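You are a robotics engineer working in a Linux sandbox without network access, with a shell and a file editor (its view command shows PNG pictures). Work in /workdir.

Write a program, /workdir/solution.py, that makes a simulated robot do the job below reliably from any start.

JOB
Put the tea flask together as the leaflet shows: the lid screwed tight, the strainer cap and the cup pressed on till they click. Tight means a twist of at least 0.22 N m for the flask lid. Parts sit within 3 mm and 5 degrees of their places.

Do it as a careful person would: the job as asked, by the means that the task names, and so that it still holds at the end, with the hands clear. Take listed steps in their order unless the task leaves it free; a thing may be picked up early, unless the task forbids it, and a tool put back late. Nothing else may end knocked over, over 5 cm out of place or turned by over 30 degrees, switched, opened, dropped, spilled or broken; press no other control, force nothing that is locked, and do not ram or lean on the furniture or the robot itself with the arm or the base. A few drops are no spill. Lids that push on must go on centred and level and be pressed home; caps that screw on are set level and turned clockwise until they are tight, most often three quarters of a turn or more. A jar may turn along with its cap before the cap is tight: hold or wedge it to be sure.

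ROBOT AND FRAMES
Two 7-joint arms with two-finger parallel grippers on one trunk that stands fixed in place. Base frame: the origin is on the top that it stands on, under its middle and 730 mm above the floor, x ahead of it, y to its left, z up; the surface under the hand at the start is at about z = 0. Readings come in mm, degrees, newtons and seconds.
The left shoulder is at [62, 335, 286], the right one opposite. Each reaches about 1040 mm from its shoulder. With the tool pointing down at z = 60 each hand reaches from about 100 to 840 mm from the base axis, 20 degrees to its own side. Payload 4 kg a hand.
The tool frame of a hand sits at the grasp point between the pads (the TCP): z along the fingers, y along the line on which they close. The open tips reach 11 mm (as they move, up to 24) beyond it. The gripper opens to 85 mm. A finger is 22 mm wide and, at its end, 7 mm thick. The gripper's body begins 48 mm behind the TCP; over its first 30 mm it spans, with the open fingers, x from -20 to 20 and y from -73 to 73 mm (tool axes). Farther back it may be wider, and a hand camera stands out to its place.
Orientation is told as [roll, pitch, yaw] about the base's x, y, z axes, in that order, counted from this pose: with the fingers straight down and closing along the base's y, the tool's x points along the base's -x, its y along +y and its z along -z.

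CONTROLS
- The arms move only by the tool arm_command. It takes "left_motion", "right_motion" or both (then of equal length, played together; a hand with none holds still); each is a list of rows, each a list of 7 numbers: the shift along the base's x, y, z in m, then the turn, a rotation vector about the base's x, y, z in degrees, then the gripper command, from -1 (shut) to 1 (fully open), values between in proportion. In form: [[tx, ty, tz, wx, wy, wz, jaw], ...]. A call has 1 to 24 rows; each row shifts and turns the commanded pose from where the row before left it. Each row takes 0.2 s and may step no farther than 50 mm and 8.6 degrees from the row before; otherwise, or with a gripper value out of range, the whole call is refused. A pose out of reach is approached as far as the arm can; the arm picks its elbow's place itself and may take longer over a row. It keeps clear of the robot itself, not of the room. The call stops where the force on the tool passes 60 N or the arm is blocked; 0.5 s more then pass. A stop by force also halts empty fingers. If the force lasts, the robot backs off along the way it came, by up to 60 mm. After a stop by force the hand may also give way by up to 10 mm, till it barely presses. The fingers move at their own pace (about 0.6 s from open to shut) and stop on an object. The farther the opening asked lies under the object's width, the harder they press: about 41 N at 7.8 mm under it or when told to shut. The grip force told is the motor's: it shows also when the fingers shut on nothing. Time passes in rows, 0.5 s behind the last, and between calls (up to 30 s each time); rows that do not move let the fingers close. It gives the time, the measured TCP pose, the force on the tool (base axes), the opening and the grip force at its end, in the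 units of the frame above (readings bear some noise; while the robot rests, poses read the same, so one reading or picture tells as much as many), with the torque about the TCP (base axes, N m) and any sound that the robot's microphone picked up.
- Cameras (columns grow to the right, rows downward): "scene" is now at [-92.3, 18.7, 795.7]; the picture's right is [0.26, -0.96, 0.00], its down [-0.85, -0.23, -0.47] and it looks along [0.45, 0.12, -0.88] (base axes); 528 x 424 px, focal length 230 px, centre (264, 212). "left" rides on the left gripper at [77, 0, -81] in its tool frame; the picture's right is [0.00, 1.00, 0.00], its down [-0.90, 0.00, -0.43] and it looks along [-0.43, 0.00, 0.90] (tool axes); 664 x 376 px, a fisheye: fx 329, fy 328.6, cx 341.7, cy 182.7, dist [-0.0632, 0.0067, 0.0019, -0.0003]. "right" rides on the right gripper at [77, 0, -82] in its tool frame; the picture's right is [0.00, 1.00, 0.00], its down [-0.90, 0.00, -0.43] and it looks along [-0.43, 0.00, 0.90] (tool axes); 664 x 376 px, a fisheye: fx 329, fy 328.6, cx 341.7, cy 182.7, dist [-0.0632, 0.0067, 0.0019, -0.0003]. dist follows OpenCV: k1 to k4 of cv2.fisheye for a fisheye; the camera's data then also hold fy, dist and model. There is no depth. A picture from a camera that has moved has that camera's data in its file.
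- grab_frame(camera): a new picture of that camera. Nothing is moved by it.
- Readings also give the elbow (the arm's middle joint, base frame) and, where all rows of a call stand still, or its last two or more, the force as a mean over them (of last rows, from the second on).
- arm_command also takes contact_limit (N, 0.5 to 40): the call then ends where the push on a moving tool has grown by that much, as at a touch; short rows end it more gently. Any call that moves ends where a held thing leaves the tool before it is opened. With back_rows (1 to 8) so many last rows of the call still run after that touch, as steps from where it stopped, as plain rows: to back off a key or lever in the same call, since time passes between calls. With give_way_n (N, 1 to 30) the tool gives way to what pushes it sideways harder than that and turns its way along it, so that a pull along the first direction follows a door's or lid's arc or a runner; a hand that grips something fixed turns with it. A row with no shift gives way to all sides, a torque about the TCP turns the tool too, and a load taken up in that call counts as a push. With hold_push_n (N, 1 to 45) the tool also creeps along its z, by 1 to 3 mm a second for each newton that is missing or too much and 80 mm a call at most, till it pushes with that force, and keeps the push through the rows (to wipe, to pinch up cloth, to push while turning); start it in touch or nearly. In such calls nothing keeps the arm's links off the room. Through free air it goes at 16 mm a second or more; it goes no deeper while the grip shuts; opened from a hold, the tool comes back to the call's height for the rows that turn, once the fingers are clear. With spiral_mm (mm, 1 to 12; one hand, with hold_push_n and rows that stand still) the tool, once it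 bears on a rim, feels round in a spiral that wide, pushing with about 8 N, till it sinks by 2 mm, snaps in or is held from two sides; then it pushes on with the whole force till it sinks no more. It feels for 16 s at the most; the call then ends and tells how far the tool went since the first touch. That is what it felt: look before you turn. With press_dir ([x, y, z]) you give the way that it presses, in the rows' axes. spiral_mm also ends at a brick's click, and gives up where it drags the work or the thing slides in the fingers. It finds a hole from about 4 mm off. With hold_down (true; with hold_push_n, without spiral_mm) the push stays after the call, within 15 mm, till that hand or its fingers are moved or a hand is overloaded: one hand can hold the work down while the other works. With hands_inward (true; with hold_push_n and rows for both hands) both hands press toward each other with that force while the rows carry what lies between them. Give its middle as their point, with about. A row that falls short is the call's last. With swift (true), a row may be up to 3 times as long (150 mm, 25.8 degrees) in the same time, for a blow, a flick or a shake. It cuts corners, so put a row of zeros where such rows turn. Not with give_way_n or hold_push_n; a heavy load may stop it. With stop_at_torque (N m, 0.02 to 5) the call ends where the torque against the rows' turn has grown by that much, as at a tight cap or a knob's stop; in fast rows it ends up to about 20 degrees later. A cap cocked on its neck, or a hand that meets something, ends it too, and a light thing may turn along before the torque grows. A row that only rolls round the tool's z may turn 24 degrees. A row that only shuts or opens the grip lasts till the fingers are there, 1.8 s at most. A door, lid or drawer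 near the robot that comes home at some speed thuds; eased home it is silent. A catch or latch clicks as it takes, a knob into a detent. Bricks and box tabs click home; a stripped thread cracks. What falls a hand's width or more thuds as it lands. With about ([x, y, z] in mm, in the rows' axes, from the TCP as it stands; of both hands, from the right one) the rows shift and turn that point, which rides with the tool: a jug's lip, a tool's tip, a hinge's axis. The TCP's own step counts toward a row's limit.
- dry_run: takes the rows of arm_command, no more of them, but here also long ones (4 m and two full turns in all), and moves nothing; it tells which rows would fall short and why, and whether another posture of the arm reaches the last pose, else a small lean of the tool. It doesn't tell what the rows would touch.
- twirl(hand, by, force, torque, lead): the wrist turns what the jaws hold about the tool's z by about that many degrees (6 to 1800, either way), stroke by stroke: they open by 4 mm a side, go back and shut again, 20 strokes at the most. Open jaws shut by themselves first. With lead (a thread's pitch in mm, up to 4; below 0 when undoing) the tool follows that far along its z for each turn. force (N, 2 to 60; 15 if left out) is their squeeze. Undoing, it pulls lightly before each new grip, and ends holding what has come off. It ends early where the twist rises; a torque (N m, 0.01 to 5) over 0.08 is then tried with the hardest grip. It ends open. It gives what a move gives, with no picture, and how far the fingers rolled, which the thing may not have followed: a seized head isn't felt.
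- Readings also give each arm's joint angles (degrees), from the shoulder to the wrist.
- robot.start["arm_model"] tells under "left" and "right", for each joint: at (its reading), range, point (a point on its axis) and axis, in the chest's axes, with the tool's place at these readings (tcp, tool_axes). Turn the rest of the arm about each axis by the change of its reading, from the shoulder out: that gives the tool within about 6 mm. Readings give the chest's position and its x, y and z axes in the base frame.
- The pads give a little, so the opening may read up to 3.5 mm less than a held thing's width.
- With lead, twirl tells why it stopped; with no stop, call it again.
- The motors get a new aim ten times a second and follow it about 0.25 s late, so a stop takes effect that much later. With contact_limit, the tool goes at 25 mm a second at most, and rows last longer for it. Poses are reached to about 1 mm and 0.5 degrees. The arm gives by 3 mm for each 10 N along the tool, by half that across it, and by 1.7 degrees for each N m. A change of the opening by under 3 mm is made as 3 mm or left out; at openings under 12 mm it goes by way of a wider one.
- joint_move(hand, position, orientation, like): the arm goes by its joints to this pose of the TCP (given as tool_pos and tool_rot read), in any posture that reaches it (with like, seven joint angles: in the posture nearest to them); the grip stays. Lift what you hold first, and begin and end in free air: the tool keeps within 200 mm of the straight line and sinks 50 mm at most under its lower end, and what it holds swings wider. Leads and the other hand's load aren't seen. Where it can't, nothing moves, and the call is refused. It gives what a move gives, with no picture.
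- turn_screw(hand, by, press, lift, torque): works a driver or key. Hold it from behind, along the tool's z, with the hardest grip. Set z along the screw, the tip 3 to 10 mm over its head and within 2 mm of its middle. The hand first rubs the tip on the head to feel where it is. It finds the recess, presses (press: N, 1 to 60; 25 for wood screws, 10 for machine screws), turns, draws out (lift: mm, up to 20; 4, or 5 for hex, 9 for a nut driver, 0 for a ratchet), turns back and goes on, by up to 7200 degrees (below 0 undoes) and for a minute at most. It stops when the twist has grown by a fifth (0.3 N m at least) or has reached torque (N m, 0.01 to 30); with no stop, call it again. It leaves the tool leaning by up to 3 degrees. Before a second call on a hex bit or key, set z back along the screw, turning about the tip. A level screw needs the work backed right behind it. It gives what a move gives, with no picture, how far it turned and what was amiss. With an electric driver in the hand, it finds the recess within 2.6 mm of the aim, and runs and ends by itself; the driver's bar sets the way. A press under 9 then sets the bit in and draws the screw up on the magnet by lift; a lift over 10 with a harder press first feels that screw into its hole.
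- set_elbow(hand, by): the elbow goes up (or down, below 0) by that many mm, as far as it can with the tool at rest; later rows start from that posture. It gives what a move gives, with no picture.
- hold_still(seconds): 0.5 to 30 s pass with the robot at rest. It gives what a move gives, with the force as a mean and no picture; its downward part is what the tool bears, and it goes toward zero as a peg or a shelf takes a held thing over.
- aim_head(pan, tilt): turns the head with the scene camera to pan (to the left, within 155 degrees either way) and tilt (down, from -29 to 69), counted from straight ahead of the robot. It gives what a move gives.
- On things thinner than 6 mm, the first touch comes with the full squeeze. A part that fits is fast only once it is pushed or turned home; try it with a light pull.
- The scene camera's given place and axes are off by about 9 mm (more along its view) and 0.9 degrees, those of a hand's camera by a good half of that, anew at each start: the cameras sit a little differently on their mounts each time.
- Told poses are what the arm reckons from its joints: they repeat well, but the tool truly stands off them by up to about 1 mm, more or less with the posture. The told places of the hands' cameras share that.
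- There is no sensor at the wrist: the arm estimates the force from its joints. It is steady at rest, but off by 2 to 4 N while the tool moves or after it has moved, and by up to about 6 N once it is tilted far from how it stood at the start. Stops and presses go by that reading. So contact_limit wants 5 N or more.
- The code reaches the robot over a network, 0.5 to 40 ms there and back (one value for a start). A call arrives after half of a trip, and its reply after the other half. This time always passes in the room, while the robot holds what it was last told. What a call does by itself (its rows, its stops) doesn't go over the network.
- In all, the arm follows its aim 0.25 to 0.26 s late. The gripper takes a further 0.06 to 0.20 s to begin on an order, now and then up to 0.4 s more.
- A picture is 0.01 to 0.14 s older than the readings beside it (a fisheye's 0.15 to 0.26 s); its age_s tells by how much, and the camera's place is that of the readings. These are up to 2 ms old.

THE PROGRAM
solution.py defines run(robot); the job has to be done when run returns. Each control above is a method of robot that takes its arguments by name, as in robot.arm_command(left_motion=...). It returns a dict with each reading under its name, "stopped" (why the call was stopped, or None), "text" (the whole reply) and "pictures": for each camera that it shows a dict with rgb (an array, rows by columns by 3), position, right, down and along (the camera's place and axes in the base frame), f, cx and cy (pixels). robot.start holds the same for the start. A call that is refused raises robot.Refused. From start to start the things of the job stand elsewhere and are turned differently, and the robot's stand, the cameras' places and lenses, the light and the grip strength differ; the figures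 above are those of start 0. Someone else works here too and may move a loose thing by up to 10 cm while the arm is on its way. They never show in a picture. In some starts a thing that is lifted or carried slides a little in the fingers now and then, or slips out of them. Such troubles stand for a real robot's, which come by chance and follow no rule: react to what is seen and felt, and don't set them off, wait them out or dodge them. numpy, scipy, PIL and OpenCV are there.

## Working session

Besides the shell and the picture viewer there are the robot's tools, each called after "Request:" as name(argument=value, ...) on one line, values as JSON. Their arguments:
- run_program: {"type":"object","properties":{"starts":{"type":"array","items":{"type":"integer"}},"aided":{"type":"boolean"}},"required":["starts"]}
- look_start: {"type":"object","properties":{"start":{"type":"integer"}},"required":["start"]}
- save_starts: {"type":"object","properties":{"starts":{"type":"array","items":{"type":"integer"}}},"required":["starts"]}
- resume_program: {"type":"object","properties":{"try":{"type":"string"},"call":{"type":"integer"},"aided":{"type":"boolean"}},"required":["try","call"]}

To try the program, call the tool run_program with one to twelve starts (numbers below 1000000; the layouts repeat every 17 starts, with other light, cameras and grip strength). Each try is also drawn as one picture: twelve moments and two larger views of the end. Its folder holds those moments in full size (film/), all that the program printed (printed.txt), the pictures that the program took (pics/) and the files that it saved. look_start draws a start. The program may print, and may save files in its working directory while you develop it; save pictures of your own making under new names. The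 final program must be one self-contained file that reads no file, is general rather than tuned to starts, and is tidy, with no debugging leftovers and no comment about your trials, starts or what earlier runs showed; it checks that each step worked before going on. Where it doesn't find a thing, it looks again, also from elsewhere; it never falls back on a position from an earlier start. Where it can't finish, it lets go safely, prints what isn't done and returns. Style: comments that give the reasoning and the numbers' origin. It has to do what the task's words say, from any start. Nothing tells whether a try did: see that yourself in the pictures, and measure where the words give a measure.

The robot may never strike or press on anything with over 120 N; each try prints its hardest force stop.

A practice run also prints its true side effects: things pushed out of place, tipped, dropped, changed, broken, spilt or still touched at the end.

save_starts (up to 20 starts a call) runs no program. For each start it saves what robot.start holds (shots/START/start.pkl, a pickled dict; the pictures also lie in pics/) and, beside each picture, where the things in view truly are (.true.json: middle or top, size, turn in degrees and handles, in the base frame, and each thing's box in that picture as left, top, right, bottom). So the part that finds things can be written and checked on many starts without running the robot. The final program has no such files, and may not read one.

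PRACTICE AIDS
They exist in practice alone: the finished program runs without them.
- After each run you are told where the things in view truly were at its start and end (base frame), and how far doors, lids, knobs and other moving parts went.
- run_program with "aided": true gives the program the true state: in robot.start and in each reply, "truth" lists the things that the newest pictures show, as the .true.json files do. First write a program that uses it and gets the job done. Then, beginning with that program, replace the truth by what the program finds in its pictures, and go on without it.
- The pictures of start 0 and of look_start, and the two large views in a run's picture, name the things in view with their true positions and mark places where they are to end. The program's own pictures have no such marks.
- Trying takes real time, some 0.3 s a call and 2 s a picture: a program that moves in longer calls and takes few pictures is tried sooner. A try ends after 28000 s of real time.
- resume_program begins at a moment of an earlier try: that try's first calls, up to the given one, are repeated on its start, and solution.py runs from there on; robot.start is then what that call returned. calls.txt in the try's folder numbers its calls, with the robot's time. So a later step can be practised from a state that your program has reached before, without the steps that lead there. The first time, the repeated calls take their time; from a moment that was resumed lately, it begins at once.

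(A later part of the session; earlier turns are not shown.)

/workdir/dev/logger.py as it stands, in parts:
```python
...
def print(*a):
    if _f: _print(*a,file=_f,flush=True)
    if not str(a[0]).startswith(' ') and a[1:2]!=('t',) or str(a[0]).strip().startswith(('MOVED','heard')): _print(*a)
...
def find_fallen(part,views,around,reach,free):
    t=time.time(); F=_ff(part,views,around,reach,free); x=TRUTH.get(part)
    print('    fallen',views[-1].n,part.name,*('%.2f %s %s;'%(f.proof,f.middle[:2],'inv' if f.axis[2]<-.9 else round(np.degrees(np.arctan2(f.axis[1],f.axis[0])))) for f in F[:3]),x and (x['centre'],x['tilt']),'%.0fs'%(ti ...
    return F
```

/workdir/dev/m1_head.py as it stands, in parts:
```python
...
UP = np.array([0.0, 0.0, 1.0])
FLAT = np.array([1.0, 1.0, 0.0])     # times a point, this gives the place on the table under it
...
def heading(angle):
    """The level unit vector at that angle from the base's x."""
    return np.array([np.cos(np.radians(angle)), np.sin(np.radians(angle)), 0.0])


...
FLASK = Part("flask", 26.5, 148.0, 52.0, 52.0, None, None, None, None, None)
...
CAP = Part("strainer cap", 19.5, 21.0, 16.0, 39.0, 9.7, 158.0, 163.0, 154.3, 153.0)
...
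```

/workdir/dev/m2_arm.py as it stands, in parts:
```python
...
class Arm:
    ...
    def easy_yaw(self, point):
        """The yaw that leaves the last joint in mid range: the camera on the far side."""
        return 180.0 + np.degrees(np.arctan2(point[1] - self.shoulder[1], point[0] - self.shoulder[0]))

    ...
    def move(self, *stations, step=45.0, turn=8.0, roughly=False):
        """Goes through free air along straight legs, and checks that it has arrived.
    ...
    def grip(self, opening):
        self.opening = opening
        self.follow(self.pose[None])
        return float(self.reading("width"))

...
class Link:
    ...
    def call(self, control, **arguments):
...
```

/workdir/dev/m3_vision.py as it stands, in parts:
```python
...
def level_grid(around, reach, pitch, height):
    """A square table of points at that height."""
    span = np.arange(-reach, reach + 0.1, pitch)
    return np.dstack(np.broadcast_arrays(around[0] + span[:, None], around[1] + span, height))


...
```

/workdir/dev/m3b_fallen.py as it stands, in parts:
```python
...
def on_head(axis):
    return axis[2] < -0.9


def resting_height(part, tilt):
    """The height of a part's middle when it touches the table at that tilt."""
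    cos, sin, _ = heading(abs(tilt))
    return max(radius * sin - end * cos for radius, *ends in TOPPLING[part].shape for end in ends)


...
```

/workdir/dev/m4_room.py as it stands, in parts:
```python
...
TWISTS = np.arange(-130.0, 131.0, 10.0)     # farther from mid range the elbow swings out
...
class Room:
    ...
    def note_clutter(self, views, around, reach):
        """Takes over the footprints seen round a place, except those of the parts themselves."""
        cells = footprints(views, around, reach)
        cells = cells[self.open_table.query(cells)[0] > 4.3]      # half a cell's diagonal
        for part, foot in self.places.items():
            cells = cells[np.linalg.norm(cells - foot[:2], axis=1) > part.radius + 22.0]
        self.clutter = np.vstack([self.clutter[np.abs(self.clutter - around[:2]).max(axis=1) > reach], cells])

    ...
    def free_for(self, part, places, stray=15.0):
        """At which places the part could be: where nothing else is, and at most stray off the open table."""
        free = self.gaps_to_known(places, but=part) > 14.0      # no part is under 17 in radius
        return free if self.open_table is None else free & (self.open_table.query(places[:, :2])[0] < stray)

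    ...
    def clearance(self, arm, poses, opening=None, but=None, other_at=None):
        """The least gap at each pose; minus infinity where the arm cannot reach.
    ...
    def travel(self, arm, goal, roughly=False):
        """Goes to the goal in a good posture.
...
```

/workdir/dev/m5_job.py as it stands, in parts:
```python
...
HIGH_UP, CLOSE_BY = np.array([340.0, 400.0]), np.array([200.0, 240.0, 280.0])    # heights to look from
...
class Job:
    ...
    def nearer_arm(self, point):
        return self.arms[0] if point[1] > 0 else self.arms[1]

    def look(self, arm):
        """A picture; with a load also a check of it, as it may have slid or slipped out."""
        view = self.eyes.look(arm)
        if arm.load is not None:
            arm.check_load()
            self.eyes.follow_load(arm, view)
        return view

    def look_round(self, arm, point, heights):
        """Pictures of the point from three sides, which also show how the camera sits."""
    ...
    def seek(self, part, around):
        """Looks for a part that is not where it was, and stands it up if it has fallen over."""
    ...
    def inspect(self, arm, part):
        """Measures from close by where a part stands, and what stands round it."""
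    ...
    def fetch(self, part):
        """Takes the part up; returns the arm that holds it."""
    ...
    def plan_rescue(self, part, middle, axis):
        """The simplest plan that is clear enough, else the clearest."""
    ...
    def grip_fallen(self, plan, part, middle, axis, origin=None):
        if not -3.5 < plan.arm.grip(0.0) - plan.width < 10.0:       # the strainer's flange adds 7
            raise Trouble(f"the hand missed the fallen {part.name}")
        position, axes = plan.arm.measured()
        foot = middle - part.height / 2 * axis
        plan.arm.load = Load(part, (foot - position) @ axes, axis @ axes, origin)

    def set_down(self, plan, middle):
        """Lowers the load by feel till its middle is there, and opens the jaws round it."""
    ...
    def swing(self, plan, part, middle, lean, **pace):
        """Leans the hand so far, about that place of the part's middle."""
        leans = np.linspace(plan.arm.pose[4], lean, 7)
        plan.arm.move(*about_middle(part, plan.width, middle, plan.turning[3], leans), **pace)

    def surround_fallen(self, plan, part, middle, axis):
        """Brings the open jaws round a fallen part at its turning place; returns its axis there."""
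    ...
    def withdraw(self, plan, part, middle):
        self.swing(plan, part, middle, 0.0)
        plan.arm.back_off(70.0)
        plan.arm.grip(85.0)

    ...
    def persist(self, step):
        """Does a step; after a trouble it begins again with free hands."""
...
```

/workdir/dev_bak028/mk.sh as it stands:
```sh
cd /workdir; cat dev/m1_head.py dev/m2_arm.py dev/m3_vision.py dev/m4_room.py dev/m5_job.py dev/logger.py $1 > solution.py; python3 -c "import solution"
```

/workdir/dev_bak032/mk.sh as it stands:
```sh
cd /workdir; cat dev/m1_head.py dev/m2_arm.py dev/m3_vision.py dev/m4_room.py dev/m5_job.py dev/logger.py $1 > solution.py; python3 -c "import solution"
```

```bash
cd /workdir && cat dev/m4_room.py; cat dev/hook.py dev/logger.py dev/mk.sh dev/final.sh dev/sum.sh dev/topple.py dev/drop.py
```

```text
# ------------------------------------------------------------------------------------------
# Keeping clear
# ------------------------------------------------------------------------------------------
# What stands on the table as part of the robot, measured in the hand cameras' pictures.
ROBOT_POSTS = [(0, 0, 48, 36), (0, 0, 40, 90), (60, 330, 50, 340), (60, -330, 50, 340)]  # x y r top
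PLATE_MIDDLE, PLATE_HALF = np.array([-13.0, 0.0, 98.0]), np.array([87.0, 27.0, 10.0])
POLE = np.linspace([0.0, 0.0, 108.0], [-160.0, 0.0, 750.0], 34)    # the head's pole, radius 20
CRUISE = 250.0      # at this TCP height every carried part clears the flask's top by over 15
AMPLE = 25.0        # more clearance than this earns a pose or a route nothing
TWISTS = np.arange(-130.0, 131.0, 10.0)     # farther from mid range the elbow swings out
LEANS = (0.0, -9.0, 9.0, -17.0, 17.0, -25.0, 25.0)   # close to a shoulder the tool has to lean
# Rests for the left hand (mirrored for the right), ever farther out of the way.
RESTS = [(340.0, 240.0, 420.0), (280.0, 330.0, 420.0), (180.0, 330.0, 410.0), (150.0, 560.0, 420.0)]


def plate_distance(points):
    return np.linalg.norm(np.maximum(np.abs(points - PLATE_MIDDLE) - PLATE_HALF, 0.0), axis=-1)


class Room:
    """What the hands have to keep clear of, and routes that do so."""

    def __init__(self, arms):
        self.arms = arms
        self.places = {}             # part -> the middle of its foot, while it stands on the table
        self.flask_top = FLASK.height
        self.clutter = np.zeros((0, 2))     # the table's cells that other things stand on
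        self.open_table = None              # a tree of those that only the parts stand on

    def other(self, arm):
        return self.arms[1] if arm is self.arms[0] else self.arms[0]

    def note_clutter(self, views, around, reach):
        """Takes over the footprints seen round a place, except those of the parts themselves."""
        cells = footprints(views, around, reach)
        cells = cells[self.open_table.query(cells)[0] > 4.3]      # half a cell's diagonal
        for part, foot in self.places.items():
            cells = cells[np.linalg.norm(cells - foot[:2], axis=1) > part.radius + 22.0]
        self.clutter = np.vstack([self.clutter[np.abs(self.clutter - around[:2]).max(axis=1) > reach], cells])

    def gaps_to_known(self, places, but=None):
        """How far each place is from the robot's posts and from the parts, except the one named."""
        parts = [(*foot[:2], part.radius) for part, foot in self.places.items() if part is not but]
        things = np.array([post[:3] for post in ROBOT_POSTS] + parts)
        return (np.linalg.norm(places[:, None, :2] - things[:, :2], axis=-1) - things[:, 2]).min(axis=1)

    def free_for(self, part, places, stray=15.0):
        """At which places the part could be: where nothing else is, and at most stray off the open table."""
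        free = self.gaps_to_known(places, but=part) > 14.0      # no part is under 17 in radius
        return free if self.open_table is None else free & (self.open_table.query(places[:, :2])[0] < stray)

    def bare(self, places):
        """How far the table is bare round each of these places."""
        return np.minimum(self.gaps_to_known(places), cKDTree(self.clutter).query(places[:, :2])[0])

    def clearance(self, arm, poses, opening=None, but=None, other_at=None):
        """The least gap at each pose; minus infinity where the arm cannot reach.

        The part named by but is left out. The other arm counts only if other_at gives its poses.
        """
        centres, radii = arm.balls(poses, arm.opening if opening is None else opening)
        posts = list(ROBOT_POSTS)
        for part, foot in self.places.items():
            if part is not but:
                posts.append((*foot[:2], max(part.radius, 29.5 * (part is FLASK)),
                              self.flask_top if part is FLASK else part.height))
        posts = np.array(posts, float)
        aside = np.linalg.norm(centres[..., None, :2] - posts[:, :2], axis=-1) - posts[:, 2]
        above = centres[..., None, 2] - posts[:, 3]
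        gaps = [np.where(above > 0, np.hypot(np.maximum(aside, 0.0), above), aside).min(axis=-1),
                plate_distance(centres), cKDTree(POLE).query(centres)[0] - 20.0]
        if len(self.clutter):
            # Footprints come out 10 too wide and tell no height: cups end at 100, and the leaflet
            # leans back by 1 in 3. Being unsure, they count less than what is known to be in the way.
            loose = cKDTree(self.clutter).query(centres[..., :2])[0] + 10.0 - radii
            loose += np.maximum(centres[..., 2] - 100.0, 0.0) / 3.0
            gaps.append(np.maximum(loose, 9.0 + loose / 4.0) + radii)
        if other_at is not None:
            others, sizes = self.other(arm).balls(other_at, 85.0)
            others, sizes = others.reshape(-1, 3), np.tile(sizes, len(other_at))
            for size in np.unique(sizes):
                gaps.append(cKDTree(others[sizes == size]).query(centres)[0] - size)
        gap = (np.min(gaps, axis=0) - radii).min(axis=1)
        return np.where(arm.posture(poses).reachable, gap, -np.inf)

    def route(self, arm, goal, lowest):
        """Stations to the goal: the simplest way that is clear enough, else the clearest, or None."""
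        start, other_at = arm.pose, self.other(arm).pose[None]
        short = np.linalg.norm((goal - start)[:2]) < 100.0
        ways = [[goal]] if short and min(start[2], goal[2]) >= 140.0 else []
        for height in (max(start[2], goal[2], lowest), CRUISE, 330.0, 420.0):
            rise, sink = start.copy(), goal.copy()
            rise[2], sink[2] = max(start[2], height), max(goal[2], height)
            rise[4], sink[4] = np.clip([rise[4], sink[4]], *LEANS[-2:])     # leaning more, it cannot rise far
            # Mast and shoulders stand at the back, so a detour leads forward.
            for forward in (0.0, 110.0, 220.0):
                ways.append([rise, (rise + sink) / 2 + [forward, 0, 0, 0, 0], sink, goal])
            # Near the end of its reach the arm has to draw in before the wrist can turn.
            ways.append([rise, arm.eased(rise), arm.eased(sink), sink, goal])
        ends = self.clearance(arm, np.array([start, goal]), other_at=other_at)
        wanted = min(AMPLE, *ends[np.isfinite(ends)] - 1.0) if np.isfinite(ends).any() else AMPLE
        best, best_gap = None, -np.inf
        for way in ways:
            poses = np.vstack([between(a, b, 20.0, 8.0) for a, b in zip([start, *way], way)])
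            gaps = self.clearance(arm, poses, other_at=other_at)
            gap = gaps[np.argmax(np.isfinite(gaps)):].min()    # it may begin outside the margins
            if gap > best_gap:
                best, best_gap = way, gap
            if gap >= wanted:
                break
        return best if best_gap > min(wanted, 0.0) - 10.0 else None

    def go(self, arm, goal, roughly=False, lowest=CRUISE):
        way = self.route(arm, goal, lowest)
        if way is None:
            raise Trouble(f"the {arm.side} hand has no way to {np.round(goal[:3])}")
        arm.move(*way, step=45.0 if arm.load is None else 25.0, roughly=roughly)

    def travel(self, arm, goal, roughly=False):
        """Goes to the goal in a good posture.

        While the upper arm stands upright, its roll and the shoulder's turn can wind up against
        each other till one meets its stop. A joint move undoes that; as it may swing the tool
        about, it is made high over everything on the table.
        """
        arm.raise_elbow()
        if abs(arm.reading("joint angles")[2]) > 75.0:
            print("  unroll", arm.side, arm.reading("joint angles"))  # DEV
            self.go(arm, arm.aloft(), roughly=True)
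            arm.unroll()
            print("  unrolled", arm.reading("joint angles"))  # DEV
        self.go(arm, goal, roughly)

    def make_way(self, arm, work):
        """Takes the other hand out of the way of these poses of this one."""
        idle = self.other(arm)
        # Beyond the shoulder there may be a wall, unless the parts stand on that side.
        rests = RESTS if any(foot[1] * idle.sign > 200.0 for foot in self.places.values()) else RESTS[:-1]
        spots = [[x, y * idle.sign, z, idle.easy_yaw((x, y * idle.sign)), 0.0] for x, y, z in rests]
        poses = np.array([idle.pose, *spots])
        choice = np.argmax(np.minimum(self.clearance(idle, poses, other_at=work), 40.0))
        if choice > 0:
            self.travel(idle, poses[choice], roughly=True)


def aimed_poses(arm, point, back, pitches=(0.0,)):
    """Poses round the wrist's range whose tool axis meets the point, back mm beyond the TCP."""
    poses = np.array([[0.0, 0.0, 0.0, arm.easy_yaw(point) + twist, pitch]
                      for pitch in pitches for twist in TWISTS])
    poses[:, :3] = point - back * tool_axes(poses)[:, :, 2]
    return poses


def poses_over(arm, *points):
    """The room that a hand needs to work and look at these places."""
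    return np.vstack([aimed_poses(arm, np.array([*point[:2], height]), 0.0)[::4]
                      for point in points for height in (60.0, 200.0, 340.0)])

# ---- development only: opens the jaws under way, to practise the recovery ----
PLAN={}; _jl=Job.look; _mv=Arm.move; COUNT={}
def plan(job):
    if not PLAN:
        rng=np.random.default_rng(int(job.first_places.sum()*10))
        for p in (STRAINER,LID,CUP,CAP,RING): PLAN[p]=str(rng.choice(['lift','lift','way','way','flask']))
        print('PLAN',{k.name:v for k,v in PLAN.items()})
def let_slip(arm):
    print('DROP',arm.load.part.name,arm.pose[:3]); PLAN[arm.load.part]=None
    jaw=min(1,(arm.load.part.width+8)/42.5-1)
    for j in (jaw,-1.): arm.link.call('arm_command',**{arm.side+'_motion':[[0,0,0,0,0,0,float(j)]]*3})
    arm.check_load()
def jl(self,arm):
    if arm.load is not None and arm.load.origin is not None:
        plan(self); p=arm.load.part; COUNT[p]=COUNT.get(p,0)+1
        if (PLAN[p],COUNT[p]) in (('lift',2),('flask',4)): let_slip(arm)
    return _jl(self,arm)
Job.look=jl
def mv(self,*st,**k):
    if self.load is not None and PLAN.get(self.load.part)=='way' and len(st)>=4:
        _mv(self,st[0],st[1],**k); let_slip(self)
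    return _mv(self,*st,**k)
Arm.move=mv


# ---- development only: logs pictures, and compares with the truth where there is one ----
import json, sys, time
NAMES={'tea flask':FLASK,'seal ring':RING,'tea strainer':STRAINER,'strainer cap':CAP,'flask lid':LID,'flask cup':CUP}
np.set_printoptions(precision=1,suppress=True,linewidth=170)
_print=print; _f=open('log.txt','w') if 'dev' not in __import__('os').listdir('.') else None
def print(*a):
    if _f: _print(*a,file=_f,flush=True)
    if not str(a[0]).startswith(' ') and a[1:2]!=('t',) or str(a[0]).strip().startswith(('MOVED','heard')): _print(*a)
_call=Link.call; TRUTH={}; LAST={}; LOG=[]; JOB=[]
def call(self, control, **a):
    r=_call(self,control,**a); LAST['r']=r
    for l in r['text'].splitlines():
        if l.startswith('heard') and 'snap' not in l: print('   ',l,self.reply['clock'],tags()[0][:4])
    if r.get('stopped') and 'contact_limit' not in a: print('    STOP',control,r['stopped'][:110],self.reply['clock'],tags()[0][:4])
    return r
Link.call=call
def tags():
    fr=sys._getframe(2); t=[]; part=None
    while fr is not None:
        if isinstance(fr.f_locals.get('self'),Job):
            if fr.f_code.co_name not in('look','assemble','persist'): t.append(fr.f_code.co_name)
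            JOB[:]=[fr.f_locals['self']]
            if part is None and isinstance(fr.f_locals.get('part'),Part): part=fr.f_locals['part'].name
        fr=fr.f_back
    return t or ['top'],part
_look=Eyes.look
def look(self, arm):
    view=_look(self,arm); r=LAST['r']; t,part=tags(); job=JOB[0]; held=[a.load.part for a in job.arms if a.load]
    for x in r.get('truth',[]):
        if x['name'] in NAMES:
            p=NAMES[x['name']]; old=TRUTH.get(p)
            if old and p not in job.fitted and p not in held and np.abs(np.array(old['centre'])-x['centre']).max()>8 and t[0] not in ('seen_on_flask',) and old['centre'][2]<100 and x['centre'][2]<100:
                print('    MOVED',p.name,old['centre'],'->',x['centre'],'tilt',x['tilt'],'t',self.link.reply['clock'],t[:3])
            TRUTH[p]=x
    p,R=arm.measured(); pic=view.lens; n=view.n=len(LOG); cv2.imwrite(f'v{n:03d}.png',pic['rgb'][:,:,::-1])
    LOG.append(dict(n=n,tag=t,part=part,side=arm.side,tcp=p.tolist(),axes=R.tolist(),width=float(arm.reading('width')),load=arm.load and [arm.load.part.name,arm.load.foot.tolist(),arm.load.axis.tolist()],done=[d.name for d in job.fitted],
        cam={k:(v.tolist() if isinstance(v,np.ndarray) else v) for k,v in pic.items() if k!='rgb'},truth=r.get('truth',[]),clock=self.link.reply['clock'],elbows=[a.reading('elbow').tolist() for a in job.arms],q=arm.reading('joint angles').tolist(),
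        pose=arm.pose.tolist(),mount=view.mount.error.tolist(),spread=view.mount.spread.tolist(),places={k.name:v.tolist() for k,v in job.room.places.items()}))
    json.dump(LOG,open('views.json','w'))
    return view
Eyes.look=look
_find=Eyes.find; _measure=measure; SEEN=[]
def measure(*a):
    r=_measure(*a); SEEN.append(r); return r
def find(self, edges, views, around, *a, **k):
    SEEN.clear(); f=_find(self,edges,views,around,*a,**k); t,_=tags()
    part=next((p for p in ORDER if edges is EDGES[p] or edges is FITTED_EDGES[p]),FLASK); x=TRUTH.get(part)
    ref=np.array([*x['centre'][:2],x['foot_top_z'][0]]) if x else around
    b=sorted(SEEN,key=lambda s:-s.proof); good=[s for s in b if np.linalg.norm((s.foot-ref)[:2])<15]; bad=[s for s in b if np.linalg.norm((s.foot-ref)[:2])>=15 and s.proof>.2]
    print('    find',views[-1].n,'/'.join(t[:2]),part.name,'NONE' if f is None else f-ref,*('%.2f/%d'%(s.proof,len(s.fits)) for s in good[:1]),*('(%.2f/%d %s)'%(s.proof,len(s.fits),s.foot[:2].astype(int)) for s in bad[:1]),'d%.1f'%views[-1].mount.doubt())
    return f
Eyes.find=find
_follow=Eyes.follow_load
def follow_load(self, arm, view):
    first=arm.load.bias is None; old=arm.load.foot.copy(); _follow(self,arm,view); l=arm.load; p,R=arm.measured(); x=TRUTH.get(l.part)
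    print('    load',view.n,'step',l.foot-old,*(['bias',l.bias] if first else []),*(['err',l.foot+l.axis*l.part.height/2-(np.array(x['centre'])-p)@R,x['tilt']] if x else []))
Eyes.follow_load=follow_load
_fit=Job.fit
def fit(self, part):
    print(part.name,'t',self.link.reply['clock']); _fit(self,part)
Job.fit=fit
_ff=find_fallen
def find_fallen(part,views,around,reach,free):
    t=time.time(); F=_ff(part,views,around,reach,free); x=TRUTH.get(part)
    print('    fallen',views[-1].n,part.name,*('%.2f %s %s;'%(f.proof,f.middle[:2],'inv' if f.axis[2]<-.9 else round(np.degrees(np.arctan2(f.axis[1],f.axis[0])))) for f in F[:3]),x and (x['centre'],x['tilt']),'%.0fs'%(time.time()-t))
    return F
cd /workdir; cat dev/m1_head.py dev/m2_arm.py dev/m3_vision.py dev/m3b_fallen.py dev/m4_room.py dev/m5_job.py dev/logger.py $1 > solution.py; python3 -c "import solution"
cd /workdir; cat dev/m1_head.py dev/m2_arm.py dev/m3_vision.py dev/m3b_fallen.py dev/m4_room.py dev/m5_job.py | grep -v '# DEV' > solution.py; python3 -c "import solution"
cd /workdir; for d in runs/$1_*; do echo "== ${d#runs/}: $(grep -E 'down|STOP|stroke [4-9]|NONE|seen |push|Trying|Not done|heard|MOVED' $d/log.txt | grep -v 'find.*seen_on.*[0-9]\]' | sed -E 's/ +down \[[^]]*\] True /v/; s/ +stroke ([0-9]) \[.* ([0-9.]+) *\] /s\1:\2:/; s/ +push ([0-9]+).0 \[[^]]*\]/p\1/; s/ +seen .*(\[| )(-?[0-9.]+) *\]/=\2/; s/ \[\]//; s/ \[.heard: snap.*/!/; s/ +find ([0-9]+) /#\1 /' | cut -c1-110 | tr -s ' ' | tr '\n' ' ' | cut -c1-1200)"; done


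def run(robot):
    """dev: lays parts down and turns them over, for pictures of fallen parts"""
    job=Job(robot); job.survey(); rng=np.random.default_rng(int(job.room.places[FLASK][0]*10)); rec=[]
    job.room.note_clutter(job.overview,job.middle,450.); mid0=job.middle.copy()
    def shots(part,place,axis):
        arm=job.nearer_arm(place); n=len(LOG)
        job.room.places[part]=place
        job.look_round(arm,place+[rng.uniform(-30,90),rng.uniform(-70,70),0],[340.,400.]); job.look_round(arm,place,[200.,240.,280.]); x=TRUTH[part]
        print('SHOT',part.name,n,place,axis,x['centre'],x['tilt'],x['yaw']); job.room.places.pop(part)
        rec.append(dict(place=place.tolist(),part=part.name,n=n,axis=axis.tolist(),centre=x['centre'],tilt=x['tilt'],yaw=x['yaw'])); json.dump(rec,open('shots.json','w'))
        return place+UP*(part.height/2 if axis[2] else (part.radius+part.waist/2)/2)
    for part in np.array([STRAINER,LID,CUP,None],object)[:3][rng.permutation(3)]:
        try:
            job.inspect(job.nearer_arm(job.room.places[part]),part); c=job.room.places.pop(part)+UP*part.height/2
            job.middle=mid0+[rng.uniform(-20,20),rng.uniform(-20,20),0]
            DEV_STOP[:]=[True]; a=-job.stand_up(part,c,-UP); a[2]=0.; c=shots(part,job.room.places[part],a)
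            job.middle=mid0+[rng.uniform(-20,20),rng.uniform(-20,20),0]
            job.stand_up(part,c,-a); c=shots(part,job.room.places[part],-UP)
            job.stand_up(part,c,-UP); job.inspect(job.nearer_arm(job.room.places[part]),part)
        except Trouble as e: print('TROUBLE',e); return


def run(robot):
    """dev: drops each part from the carry, to learn how they land"""
    job=Job(robot); job.survey(); rng=np.random.default_rng(int(job.room.places[FLASK][0]*10))
    for part in (RING,CAP,CUP,LID,STRAINER):
        try: arm=job.fetch(part)
        except Trouble as e: print(e); job.recover(e); continue
        start=arm.pose.copy(); start[2]=CRUISE; arm.move(start)
        to=job.room.places[FLASK]-start[:3]; to[2]=0; to/=np.linalg.norm(to); step=rng.choice([0,15.,45.])
        rows=[[*(to*step/1000),0,0,0,-1]]*1+[[*(to*step/1000),0,0,0,min(1,(part.width+10)/42.5-1)]]*2
        if step>20: arm.move(arm.shifted(-to*60))
        job.link.call('arm_command',**{arm.side+'_motion':[[float(x) for x in r] for r in rows]}); arm.adopt_measured_pose(); arm.load=None; arm.grip(85.)
        job.link.call('hold_still',seconds=4)
        job.look_round(arm,arm.pose,[340.,400.]); x=TRUTH[part]
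        print('DROP',part.name,'speed',step*5,'at',arm.pose[:2],'->',x['centre'],'tilt',x['tilt'],x['size'])
```

```bash
cd /workdir && cat dev/m3_vision.py
```

```text
# ------------------------------------------------------------------------------------------
# Seeing
# ------------------------------------------------------------------------------------------
# Pictures are read in three channels: lightness, red over green, and blue over green. Only
# steps across an edge are used, so a camera's colour cast and brightness drop out.
#   mix:    the step that the edge makes from outside to inside, in these channels
#   signed: whether its sign is known (bare metal is glaring white from one side, grey from another)
#   faint:  the slope per pixel at which it counts half
Look = namedtuple("Look", "mix signed faint")
ORANGE = Look((0.0, 1.0, 0.0), True, 0.05)
NOT_ORANGE = Look((0.0, -1.0, 0.0), True, 0.05)
TEAL = Look((0.0, -1.0, 0.0), True, 0.035)
NOT_TEAL = Look((0.0, 1.0, 0.0), True, 0.035)
GLASS = Look((-0.1, -1.0, 0.0), True, 0.015)
DARK = Look((-1.0, 0.0, 0.0), True, 0.04)
METAL = Look((1.0, 0.0, 0.0), False, 0.02)
# A round wall shows its arc towards the camera at the height near, and the other at far.
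Edge = namedtuple("Edge", "radius near far look")
EDGES = {       # fitted to pictures of the parts
    FLASK: [Edge(27.3, 19.6, None, TEAL), Edge(25.6, 29.9, None, NOT_TEAL),
            Edge(26.1, 117.6, None, GLASS), Edge(21.1, None, 146.3, GLASS)],
    RING: [Edge(26.8, 0.4, 9.9, ORANGE), Edge(22.2, 8.9, 1.7, NOT_ORANGE)],
    STRAINER: [Edge(14.6, 63.9, 63.9, DARK), Edge(21.1, 65.0, 65.0, METAL), Edge(17.6, 4.7, None, METAL)],
    CAP: [Edge(19.1, 3.9, 7.7, DARK), Edge(8.0, None, 20.2, DARK)],
    LID: [Edge(23.8, 53.0, 53.0, METAL), Edge(25.5, -0.9, None, METAL)],
    CUP: [Edge(28.5, 0.1, 39.0, TEAL)],
}
FITTED_EDGES = {        # what still shows of a part once it is on the flask
    RING: [Edge(26.8, 0.4, 9.9, ORANGE)],
    STRAINER: EDGES[STRAINER][:2],
    CAP: EDGES[CAP],
    LID: EDGES[LID][:1],
    CUP: EDGES[CUP],
}


def flask_edges(top, height):
    """The flask's edges when top is the last part on it: its teal foot, the ring's rim and that part."""
    extra = EDGES[FLASK][3] if top is RING else Edge(26.8, RING.home + 0.4, None, ORANGE)
    return [*EDGES[FLASK][:2], extra,
            *(edge._replace(near=edge.near and edge.near + height, far=edge.far and edge.far + height)
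              for edge in FITTED_EDGES[top])]


class Mount:
    """How a hand's camera truly sits: a shift and a turn off its told place, in its own axes."""

    def __init__(self):
        self.error = np.zeros(6)
        self.spread = np.diag([4.5, 4.5, 7.0, *np.radians([0.5] * 3)]) ** 2     # the stated errors

    def learn(self, change, spread):
        """Some doubt is always kept, as the arm's own error changes with its posture."""
        self.error = self.error + change
        self.spread = spread + np.diag([0.1] * 3 + [np.radians(0.02)] * 3) ** 2

    def doubt(self):
        """How far off a thing may appear, half a metre away and 40 degrees off the camera's axis."""
        slopes = np.hstack([np.eye(3), np.cross([320.0, 0.0, 380.0], np.eye(3)).T])
        across = np.array([[0.76, 0.0, -0.64], [0.0, 1.0, 0.0]]) @ slopes
        return np.sqrt(np.trace(across @ self.spread @ across.T))


class View:
    """One picture of a hand's camera."""

    def __init__(self, picture, mount):
        self.lens, self.mount = picture, mount
        self.told = np.column_stack([picture["right"], picture["down"], picture["along"]])
        colours = cv2.GaussianBlur(picture["rgb"].astype(np.float32), (0, 0), 0.7)
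        red, green, blue = np.moveaxis(np.log(colours + 30.0), -1, 0)   # the 30 damps dark grain
        self.channels = np.dstack([(red + green + blue) / 3, red - green, blue - green])
        rows, columns = np.indices(red.shape)
        self.free = (np.hypot(columns - picture["cx"], rows - picture["cy"]) < 315).astype(np.uint8)
        self.free[:3] = self.free[-3:] = 0

    def slopes(self):
        """How fast the picture changes at each pixel; plain table stays under 0.02."""
        smooth = cv2.GaussianBlur(self.channels, (0, 0), 1.0)
        return np.linalg.norm(np.gradient(smooth, axis=(0, 1)), axis=(0, 3))

    def hide(self, corners):
        """Leaves out what lies behind a convex thing that rides on the hand."""
        cv2.fillConvexPoly(self.free, cv2.convexHull(self.project(corners).astype(np.int32)), 0)

    @property
    def eye(self):
        return self.lens["position"] + self.told @ self.mount.error[:3]

    def nearness(self, x, y):
        """How much this view counts for a place: far out, things are small and flattened."""
        return 1.0 / (1.0 + (np.hypot(x - self.eye[0], y - self.eye[1]) / 400.0) ** 4)

    def project(self, points):
        """Pixels of these points, by OpenCV's fisheye model."""
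        axes = self.told @ Rotation.from_rotvec(self.mount.error[3:]).as_matrix()
        x, y, z = np.moveaxis((points - self.eye) @ axes, -1, 0)
        off = np.hypot(x, y) + 1e-9
        angle = np.minimum(np.arctan2(off, z), 1.5)
        scale = angle * np.polyval([*self.lens["dist"][::-1], 1.0], angle * angle) / off
        return np.stack([self.lens["f"] * x * scale + self.lens["cx"],
                         self.lens["fy"] * y * scale + self.lens["cy"]], axis=-1)

    def sample(self, pixels, layer=None):
        """The channels, or another layer, at a table of pixels, and whether each is in free view."""
        pixels, layer = pixels.astype(np.float32), self.channels if layer is None else layer
        return (cv2.remap(layer, pixels, None, cv2.INTER_LINEAR, borderMode=cv2.BORDER_REPLICATE),
                cv2.remap(self.free, pixels, None, cv2.INTER_NEAREST) > 0)


def finger_corners(opening):
    """Both fingers' pads and links as convex sets of corners, in tool axes."""
    half, tip = opening / 2, tip_reach(opening)
    pad = [(half - 1, tip + 1), (half + 9, tip + 1), (half + 16, tip - 38), (half - 1, tip - 38)]
    link = [(half + 2, tip - 34), (half + 30, tip - 34), (66, -56), (6, -56)]
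    return [np.array([(x, side * y, z) for x in (-depth, depth) for y, z in outline])
            for outline, depth in ((pad, 12.0), (link, 19.0)) for side in (-1, 1)]


def outline(edges, foot, axis, eye):
    """Points on the edges as the eye sees them, from the foot; tangents, outward ways, edge numbers."""
    towards = eye - foot - (eye - foot) @ axis * axis
    distance = np.linalg.norm(towards)
    towards, aside = towards / distance, np.cross(axis, towards) / distance
    found = []
    for number, edge in enumerate(edges):
        graze = np.arccos(min(1.0, edge.radius / distance))
        for angle in np.linspace(-np.pi, np.pi, int(2.4 * edge.radius), endpoint=False):
            height = edge.near if abs(angle) < graze else edge.far
            out = np.cos(angle) * towards + np.sin(angle) * aside
            if height is not None:
                found.append((edge.radius * out + height * axis, np.cross(axis, out), out, [number] * 3))
    points, tangents, outward, numbers = np.moveaxis(np.array(found), 1, 0)
    return points, tangents, outward, numbers[:, 0].astype(int)


def trace(view, edges, foot, axis, reach):
    """Looks for the edges up to reach pixels from where they are expected.

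    Returns the points in free view, their normals in the picture, how far out along these each
    edge was found, and how distinct it is, from 0 to 1.
    """
    points, tangents, outward, numbers = outline(edges, foot, axis, view.eye)
    pixels = view.project(foot + points)
    along = view.project(foot + points + tangents) - pixels
    along /= np.linalg.norm(along, axis=1, keepdims=True)
    normals = along[:, ::-1] * [1, -1]
    normals *= np.sign(np.sum(normals * (view.project(foot + points + outward) - pixels), axis=1))[:, None]
    offsets = np.arange(-reach - 1.0, reach + 1.1, 0.5)
    across = pixels[:, None] + offsets[:, None] * normals[:, None]
    profiles, free = zip(*(view.sample(across + shift * along[:, None]) for shift in (-1.0, 0.0, 1.0)))
    looks = [edges[number].look for number in numbers]
    signal = np.einsum("nok,nk->no", np.mean(profiles, axis=0), [look.mix for look in looks])
    slope = (signal[:, :-2] - signal[:, 2:]) / np.array([[look.faint] for look in looks])
    slope = np.where([[look.signed] for look in looks], np.maximum(slope, 0.0), np.abs(slope))
    before, middle, after = slope[:, :-2], slope[:, 1:-1], slope[:, 2:]
    peaks = np.where((middle > before) & (middle >= after), middle, 0.0)
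    best = np.argmax(np.sqrt(peaks) * np.exp(-0.5 * (offsets[2:-2] / reach) ** 2), axis=1)
    pick = np.arange(len(points)), best
    bend = np.minimum(before[pick] - 2 * middle[pick] + after[pick], -1e-6)
    found = offsets[2:-2][best] + np.clip(0.25 * (before[pick] - after[pick]) / bend, -0.25, 0.25)
    seen = free[1][:, len(offsets) // 2]
    return points[seen], normals[seen], found[seen], (peaks[pick] ** 2 / (1 + peaks[pick] ** 2))[seen]


GRID = 2.0      # mm between the places tried in a search


def match_map(view, edges, corner, shape):
    """How well the edges show, from 0 to 1, were the part's foot at each place of a level grid.

    The picture is laid flat at each edge's height, where the edge is a true circle. A slope
    counts for a place if it crosses the circle squarely and in the right colour, and against
    it if it runs otherwise, so that print and clutter average out to nothing.
    """
    rim = int(32.0 / GRID)
    xs, ys = (corner[i] + GRID * np.arange(-rim, shape[i] + rim) for i in (0, 1))
    xs, ys = np.meshgrid(xs, ys, indexing="ij")
    planes = {}

    def slopes(height, look):
        if height not in planes:
            flat, free = view.sample(view.project(np.dstack([xs, ys, 0 * xs + corner[2] + height])))
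            flat = cv2.GaussianBlur(flat, (0, 0), 0.7)
            planes[height] = np.gradient(flat, axis=(0, 1)), free
        (by_x, by_y), free = planes[height]
        mix = np.float32(look.mix) / look.faint
        dx, dy = by_x @ mix, by_y @ mix
        energy = dx * dx + dy * dy
        stray = (by_x[..., 2] ** 2 + by_y[..., 2] ** 2) if look.mix[1] <= 0 else 0.0
        if look.mix[0] and not look.mix[1]:
            stray = stray + by_x[..., 1] ** 2 + by_y[..., 1] ** 2
        return dx, dy, energy + np.float32(stray) / look.faint ** 2, free

    inner = np.s_[rim:-rim, rim:-rim]
    to_x, to_y = (view.eye[0] - xs[inner]).astype(np.float32), (view.eye[1] - ys[inner]).astype(np.float32)
    total, seen, count = (np.zeros(shape, np.float32) for _ in range(3))
    for edge in edges:
        layers = {height: slopes(height, edge.look) for height in {edge.near, edge.far} - {None}}
        for angle in np.arange(0.0, 360.0, 18.0):
            cos, sin = heading(angle)[:2].tolist()
            i, j = rim + round(edge.radius * cos / GRID), rim + round(edge.radius * sin / GRID)
            facing = to_x * cos + to_y * sin > edge.radius
            for height, (dx, dy, energy, free) in layers.items():
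                at = np.s_[i:i + shape[0], j:j + shape[1]]
                used = (facing & (height == edge.near)) | (~facing & (height == edge.far))
                inward = -(dx[at] * cos + dy[at] * sin)
                if edge.look.signed:
                    inward = np.maximum(inward, 0.0)
                match = np.maximum((2 * inward * inward - energy[at]) / (energy[at] + 1.0), -0.5)
                total += match * (used & free[at])
                seen += used & free[at]
                count += used
    return total / np.maximum(count, 1.0), seen / np.maximum(count, 1.0)


Fit = namedtuple("Fit", "foot axis centre weight share")


def settle(view, edges, foot, axis=UP, frame=np.eye(3), slack=(8.0, 8.0, 8.0, 1e-3), reaches=(4.0, 2.5, 1.5)):
    """Shifts and tips a part till its edges lie on the picture's.

    Slack is how far it may be off along the frame's three axes, and in degrees about the second.
    The result holds the middle of the edges found, how firmly the picture fixes that point (the
    inverse of its covariance), and the share of the edges in view that fit to within a pixel.
    """
    state = np.zeros(5)       # the shift, the tilt, and by how many pixels blur swells the outline
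    firm = np.diag(np.array([*slack, 0.3]) ** -2.0)
    pivot = foot + axis * max(edge.far or edge.near for edge in edges)     # about where the jaws hold
    fit = Fit(foot, axis, foot, np.zeros((3, 3)), 0.0)
    for reach in reaches:
        points, normals, found, strength = trace(view, edges, fit.foot, fit.axis, reach)
        if strength.sum() < 6.0:
            return fit._replace(share=0.0)
        points, found = fit.foot + points, found - state[4]
        nudges = [*frame.T, np.cross(np.radians(frame[:, 1]), points - pivot)]
        moves = [view.project(points + nudge) - view.project(points) for nudge in nudges]
        slopes = np.column_stack([*np.sum(normals * moves, axis=2), np.ones(len(points))])
        step = np.zeros(5)
        for tolerance in np.geomspace(reach, max(0.5, reach / 3), 5):
            weights = strength / (1 + ((found - slopes @ step) / tolerance) ** 2) ** 2 / 0.5 ** 2
            normal = slopes.T @ (weights[:, None] * slopes) + firm
            step = np.linalg.solve(normal, slopes.T @ (weights * found) - firm @ state)
        state = state + step
        turn = Rotation.from_rotvec(state[3] * frame[:, 1], degrees=True)
        fit = Fit(pivot + frame @ state[:3] + turn.apply(foot - pivot), turn.apply(axis),
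                  np.average(points, axis=0, weights=weights) + frame @ step[:3],
                  frame @ np.linalg.inv(np.linalg.inv(normal)[:3, :3]) @ frame.T,
                  np.mean(strength * (np.abs(found - slopes @ step) < 1.0)))
    return fit


def join(sightings, foot, firmness):
    """The one place that explains a hand's fits from several poses, if its camera is let shift.

    Firmness is what is known of the place beforehand. Returns the place, the mount's change and
    new spread, and each fit's squared miss in units of its own scatter.
    """
    normal, pull, rows = np.zeros((9, 9)), np.zeros(9), []
    normal[:3, :3], normal[3:, 3:] = firmness, np.linalg.inv(sightings[0][0].mount.spread)
    for view, fit in sightings:
        ray = fit.centre - view.eye
        slopes = np.hstack([np.eye(3), -view.told, np.cross(ray, view.told.T).T])
        # The arm's own error varies from pose to pose, and blur blunts what size tells of distance.
        weight = np.linalg.inv(np.linalg.inv(fit.weight) + np.outer(ray, ray) * 0.008 ** 2
                               + np.eye(3) * (0.2 ** 2 + ray @ ray * 0.0012 ** 2))
        normal += slopes.T @ weight @ slopes
        pull += slopes.T @ weight @ (fit.foot - foot)
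        rows.append((slopes, weight, fit.foot - foot))
    spread = np.linalg.inv(normal)
    change = spread @ pull
    misses = [(seen - slopes @ change) @ weight @ (seen - slopes @ change) for slopes, weight, seen in rows]
    strain = change[3:] @ np.linalg.solve(sightings[0][0].mount.spread, change[3:])
    return foot + change[:3], change[3:], spread[3:, 3:], np.array(misses) + strain / (len(rows) + 2)


def blemish(view, part, foot):
    """How far a lid's or cup's top is from a plain disc; a glass, or one upside down, shows a rim."""
    offsets = np.arange(6.0, 33.0)[:, None, None] * [heading(angle) for angle in range(0, 360, 12)]
    offsets *= part.radius / LID.radius
    light = view.sample(view.project(foot + part.height * UP + offsets))[0][..., 0]
    face = (offsets[:14] + UP).reshape(-1, 3)
    rough = np.std(light[:14].ravel() - face @ np.linalg.lstsq(face, light[:14].ravel(), rcond=None)[0])
    rim = np.minimum(light[11:14].mean(axis=0), light[24:].mean(axis=0)) - light[15:23].min(axis=0)
    return rough + 0.2 * max(np.median(rim) - 0.05, 0.0)


Sighting = namedtuple("Sighting", "foot fits proof change spread")
LEVEL = np.diag([1e-6, 1e-6, 0.3 ** -2])        # of a thing on the table the height is known
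ALOFT = np.diag([1e-6, 1e-6, 10.0 ** -2])       # of one on the flask it is to be found


def measure(edges, views, guess, firmness):
    """Where a part stands, near guess, by those of one hand's views that agree on it.

    Its proof is the share of the edges that fit, over all views that should show them.
    """
    reach = int((5.0 + 2.0 * views[0].mount.doubt()) / GRID)
    corner = guess - GRID * np.array([reach, reach, 0])
    fits, chances = [], 0.2
    for view in views:
        match, seen = match_map(view, edges, corner, (2 * reach + 1, 2 * reach + 1))
        if seen[reach, reach] > 0.4:
            chances += view.nearness(*guess[:2])
            peak = corner + GRID * np.array([*divmod(match.argmax(), len(match)), 0])
            # The peak is good to 5 mm, so the edges are first sought that far off.
            first = max(4.0, round(5.0 * view.lens["f"] / np.linalg.norm(peak - view.eye)))
            fit = max((settle(view, edges, peak, reaches=(first, 4.0, 2.5, 1.5)), settle(view, edges, guess)),
                      key=lambda fit: fit.share)
            if fit.share > 0.25:
                fits.append((view, fit))
    while fits:
        foot, change, spread, misses = join(fits, guess, firmness)
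        if misses.max() < 14.0:
            proof = sum(fit.share * view.nearness(*guess[:2]) for view, fit in fits) / chances
            return Sighting(foot, fits, proof, change, spread)
        del fits[np.argmax(misses)]
    return Sighting(guess, [], 0.0, None, None)


def likely(sighting):
    return sighting.proof > 0.25


def certain(sighting):
    """Seen from over it, a part proves itself by over 0.5, and anything else by under 0.37."""
    return sighting.proof > 0.4


def plain_topped(part, sighting):
    """An upright lid's or cup's blemish is under 0.016; that of anything else is over 0.03."""
    return min(blemish(view, part, fit.foot) for view, fit in sighting.fits) < 0.022


def knob_up(sighting):
    """Upside down the cap has the same outline, but its disc is 9.4 higher; heights are good to 2."""
    return join(sighting.fits, sighting.foot, ALOFT)[0][2] < 4.7


def search(edges, views, around, reach):
    """Likely places of a part's foot, level with around and within reach of it; the likeliest first."""
    xs, ys = (around[i] + np.arange(-reach, reach + 1.0, GRID) for i in (0, 1))
    total, chances = np.zeros((2, len(xs), len(ys)))
    for view in views:
        i, j = (np.flatnonzero(np.abs(line - view.eye[k]) < 560.0) for k, line in enumerate((xs, ys)))
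        if len(i) and len(j):
            match, seen = match_map(view, edges, (xs[i[0]], ys[j[0]], around[2]), (len(i), len(j)))
            size = 2 * max(1, round(view.mount.doubt() / GRID)) + 1
            match = cv2.dilate(match, cv2.getStructuringElement(cv2.MORPH_ELLIPSE, (size, size)))
            nearness = view.nearness(xs[i, None], ys[None, j])
            total[np.ix_(i, j)] += nearness * match
            chances[np.ix_(i, j)] += nearness * seen
    votes = cv2.GaussianBlur(total / (chances + 0.7), (0, 0), 1.0)
    i, j = np.nonzero((votes == ndimage.maximum_filter(votes, 15)) & (votes > 0.05))
    return [np.array([xs[i[k]], ys[j[k]], around[2]]) for k in np.argsort(-votes[i, j])]


def level_grid(around, reach, pitch, height):
    """A square table of points at that height."""
    span = np.arange(-reach, reach + 0.1, pitch)
    return np.dstack(np.broadcast_arrays(around[0] + span[:, None], around[1] + span, height))


def footprints(views, around, reach):
    """Where something stands round a place: the cells 30 up that no view sees bare table through."""
    cells = level_grid(around, reach, 10.0, 30.0)
    seen, bare = np.zeros((2, *cells.shape[:2]))
    for view in views:
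        plain = cv2.distanceTransform((view.slopes() < 0.03).astype(np.uint8), cv2.DIST_L2, 3)
        plain, free = view.sample(view.project(cells), plain)
        seen += free
        bare += free & (plain * np.linalg.norm(cells - view.eye, axis=-1) / view.lens["f"] > 10.0)
    return cells[(seen >= 2) & (bare == 0)][:, :2]


def open_table(views, feet):
    """The stretch of plain table that the parts stand on, as cells; whatever turns up there is a part.

    Round a cell of bare table no pixel shows an edge, round a glass a seventh of them do.
    """
    cells = level_grid(np.median(feet, axis=0), 600.0, 6.0, 25.0)
    disc = np.array([radius * heading(angle) for radius in (8.0, 17.0, 26.0) for angle in range(0, 360, 30)])
    plain = np.zeros(cells.shape[:2], bool)
    for view in views:
        edges = cv2.GaussianBlur((view.slopes() > 0.02).astype(np.float32), (0, 0), 1.5)
        edges, free = zip(*(view.sample(view.project(cells + offset), edges) for offset in disc))
        plain |= np.all(free, axis=0) & (np.mean(edges, axis=0) < 0.05)
    patches, to_part = ndimage.label(plain)[0], cKDTree(feet[:, :2]).query(cells[..., :2])[0]
    stretch = np.isin(patches, patches[plain & (to_part < 70.0)]) | (to_part < 42.0)
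    return cells[ndimage.binary_fill_holes(stretch)][:, :2]


class Eyes:
    """The hands' cameras. Each part seen from several sides also teaches how the camera sits."""

    def __init__(self, link):
        self.link = link
        self.mounts = {"left": Mount(), "right": Mount()}

    def look(self, arm):
        self.link.call("hold_still", seconds=0.5)     # a fisheye's picture is up to 0.26 s old
        picture = self.link.call("grab_frame", camera=arm.side)["pictures"][arm.side]
        position, axes = arm.measured()
        view = View(picture, self.mounts[arm.side])
        for corners in finger_corners(arm.reading("width")):
            view.hide(position + corners @ axes.T)
        return view

    def find(self, edges, views, around, reach, convincing, free=None, firmness=LEVEL):
        """The foot of the thing with these edges, or None.

        Of the sightings only the convincing ones count, and of the places only the free ones.
        """
        hands = [[view for view in views if view.mount is mount] for mount in self.mounts.values()]
        guesses = np.array([around, *search(edges, views, around, reach)])
        guesses = guesses[free(guesses)] if free else guesses
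        sightings = [measure(edges, own, guess, firmness) for guess in guesses[:8] for own in hands if own]
        for sighting in sorted(sightings, key=lambda sighting: -sighting.proof):
            if len(sighting.fits) >= min(len(views), 2) and convincing(sighting):
                if len(sighting.fits) > 1:
                    sighting.fits[0][0].mount.learn(sighting.change, sighting.spread)
                return sighting.foot
        return None

    def follow_load(self, arm, view):
        """Updates where the load sits in the jaws, and hides it in the view.

        The first picture, taken before the part is lifted, fixes how its true place looks to
        this camera. Later ones show by how much it has slid along its axis since.
        """
        load, (position, axes) = arm.load, arm.measured()
        first = load.bias is None
        foot, axis = position + axes @ (load.foot + (0.0 if first else load.bias)), axes @ load.axis
        way, slack = (axes[:, 0], (3.0, 1.0, 0.4, 1e-3)) if first else (axis, (0.1, 0.3, 3.0, 1e-3))
        fits = [settle(view, EDGES[load.part], foot + slide * way, axis, axes, slack)
                for slide in np.arange(-14.0, 15.0, 2.0)]
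        fit = max(fits, key=lambda fit: fit.share - 0.004 * np.linalg.norm(fit.foot - foot))
        shift = (fit.foot - foot) @ axes if fit.share > 0.5 else np.zeros(3)
        if first:
            pushed = shift * [abs(shift[0]) > 2.0, 0, 0]      # more than the camera errs: it was moved
            load.foot, load.bias = load.foot + pushed, shift - pushed
        else:
            load.foot = load.foot + load.axis * (shift @ load.axis)
        view.hide(position + load.corners() @ axes.T)
```

```bash
cd /workdir && cat > dev/captest.py <<'EOF'


def run(robot):
    """dev: topples the cap, then turns it on its head, and lets the job's recovery deal with each"""
    job=Job(robot); job.persist(job.survey); rng=np.random.default_rng(int(job.room.places[FLASK][0]*10))
    job.room.note_clutter(job.overview,np.median(job.first_places,axis=0),500.)
    def topple():
        arm=job.fetch(CAP); here=job.last_place
        places=level_grid(here,300.,25.,0.).reshape(-1,3)
        bare=np.where(job.room.free_for(CAP,places,stray=4.3),job.room.bare(places),0.)
        places=sorted(places[bare>=min(90.,bare.max())],key=lambda p:np.linalg.norm(p-here))[:60]
        poses=np.array([[*p[:2],110.,arm.easy_yaw(p)+t,s*70.] for p in places for t in TWISTS[::2] for s in (-1,1)])
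        up=poses.copy(); up[:,4]=0; up[:,2]=200
        gaps=np.minimum(job.room.clearance(arm,poses),job.room.clearance(arm,up))
        b=np.argmax(np.minimum(gaps,25)+rng.uniform(0,1,len(gaps)))
        job.room.travel(arm,up[b]); arm.move(poses[b]); arm.load=None; arm.grip(40.); job.link.call('hold_still',seconds=2); arm.move(up[b]); arm.grip(85.)
        job.look(arm); x=TRUTH[CAP]; print('TOPPLED',poses[b],x['centre'],x['tilt']); job.last_place=poses[b][:3]*FLAT
        return arm
    def invert(arm):
        x=TRUTH[CAP]; c=np.array(x['centre']); views=job.look_round(arm,c,CLOSE_BY)
        middle,axis,proof=find_fallen(CAP,views,c,60.,partial(job.room.free_for,CAP))[0]
        if on_head(axis): return
        plan=job.plan_rescue(CAP,middle,axis); middle,axis=plan.turning[:3],job.surround_fallen(plan,CAP,middle,axis)
        place,yaw=middle*FLAT,plan.turning[3]; sense=1. if axis@heading(yaw)>0 else -1.
        job.swing(plan,CAP,middle,-sense*24.); job.grip_fallen(plan,CAP,middle,axis)
        job.swing(plan,CAP,place+35*UP,sense*24.,step=20.,turn=5.); middle=place+resting_height(CAP,180.)*UP
        job.set_down(plan,middle); job.withdraw(plan,CAP,middle); job.look(plan.arm); x=TRUTH[CAP]; print('INVERTED',x['centre'],x['tilt'])
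    try:
        for k in range(2):
            for _ in range(3):
                arm=topple()
                if TRUTH[CAP]['tilt']>60: break
                job.seek(CAP,job.last_place)
            if k and TRUTH[CAP]['tilt']>60: invert(arm)
            job.persist(lambda: job.seek(CAP,job.last_place)); job.inspect(job.nearer_arm(job.room.places[CAP]),CAP); x=TRUTH[CAP]
            print('AFTER',x['centre'],x['tilt'],job.room.places[CAP])
    except Trouble as e: print('TROUBLE',e)
EOF
sh dev/mk.sh dev/captest.py
```

```text
(no output)
```

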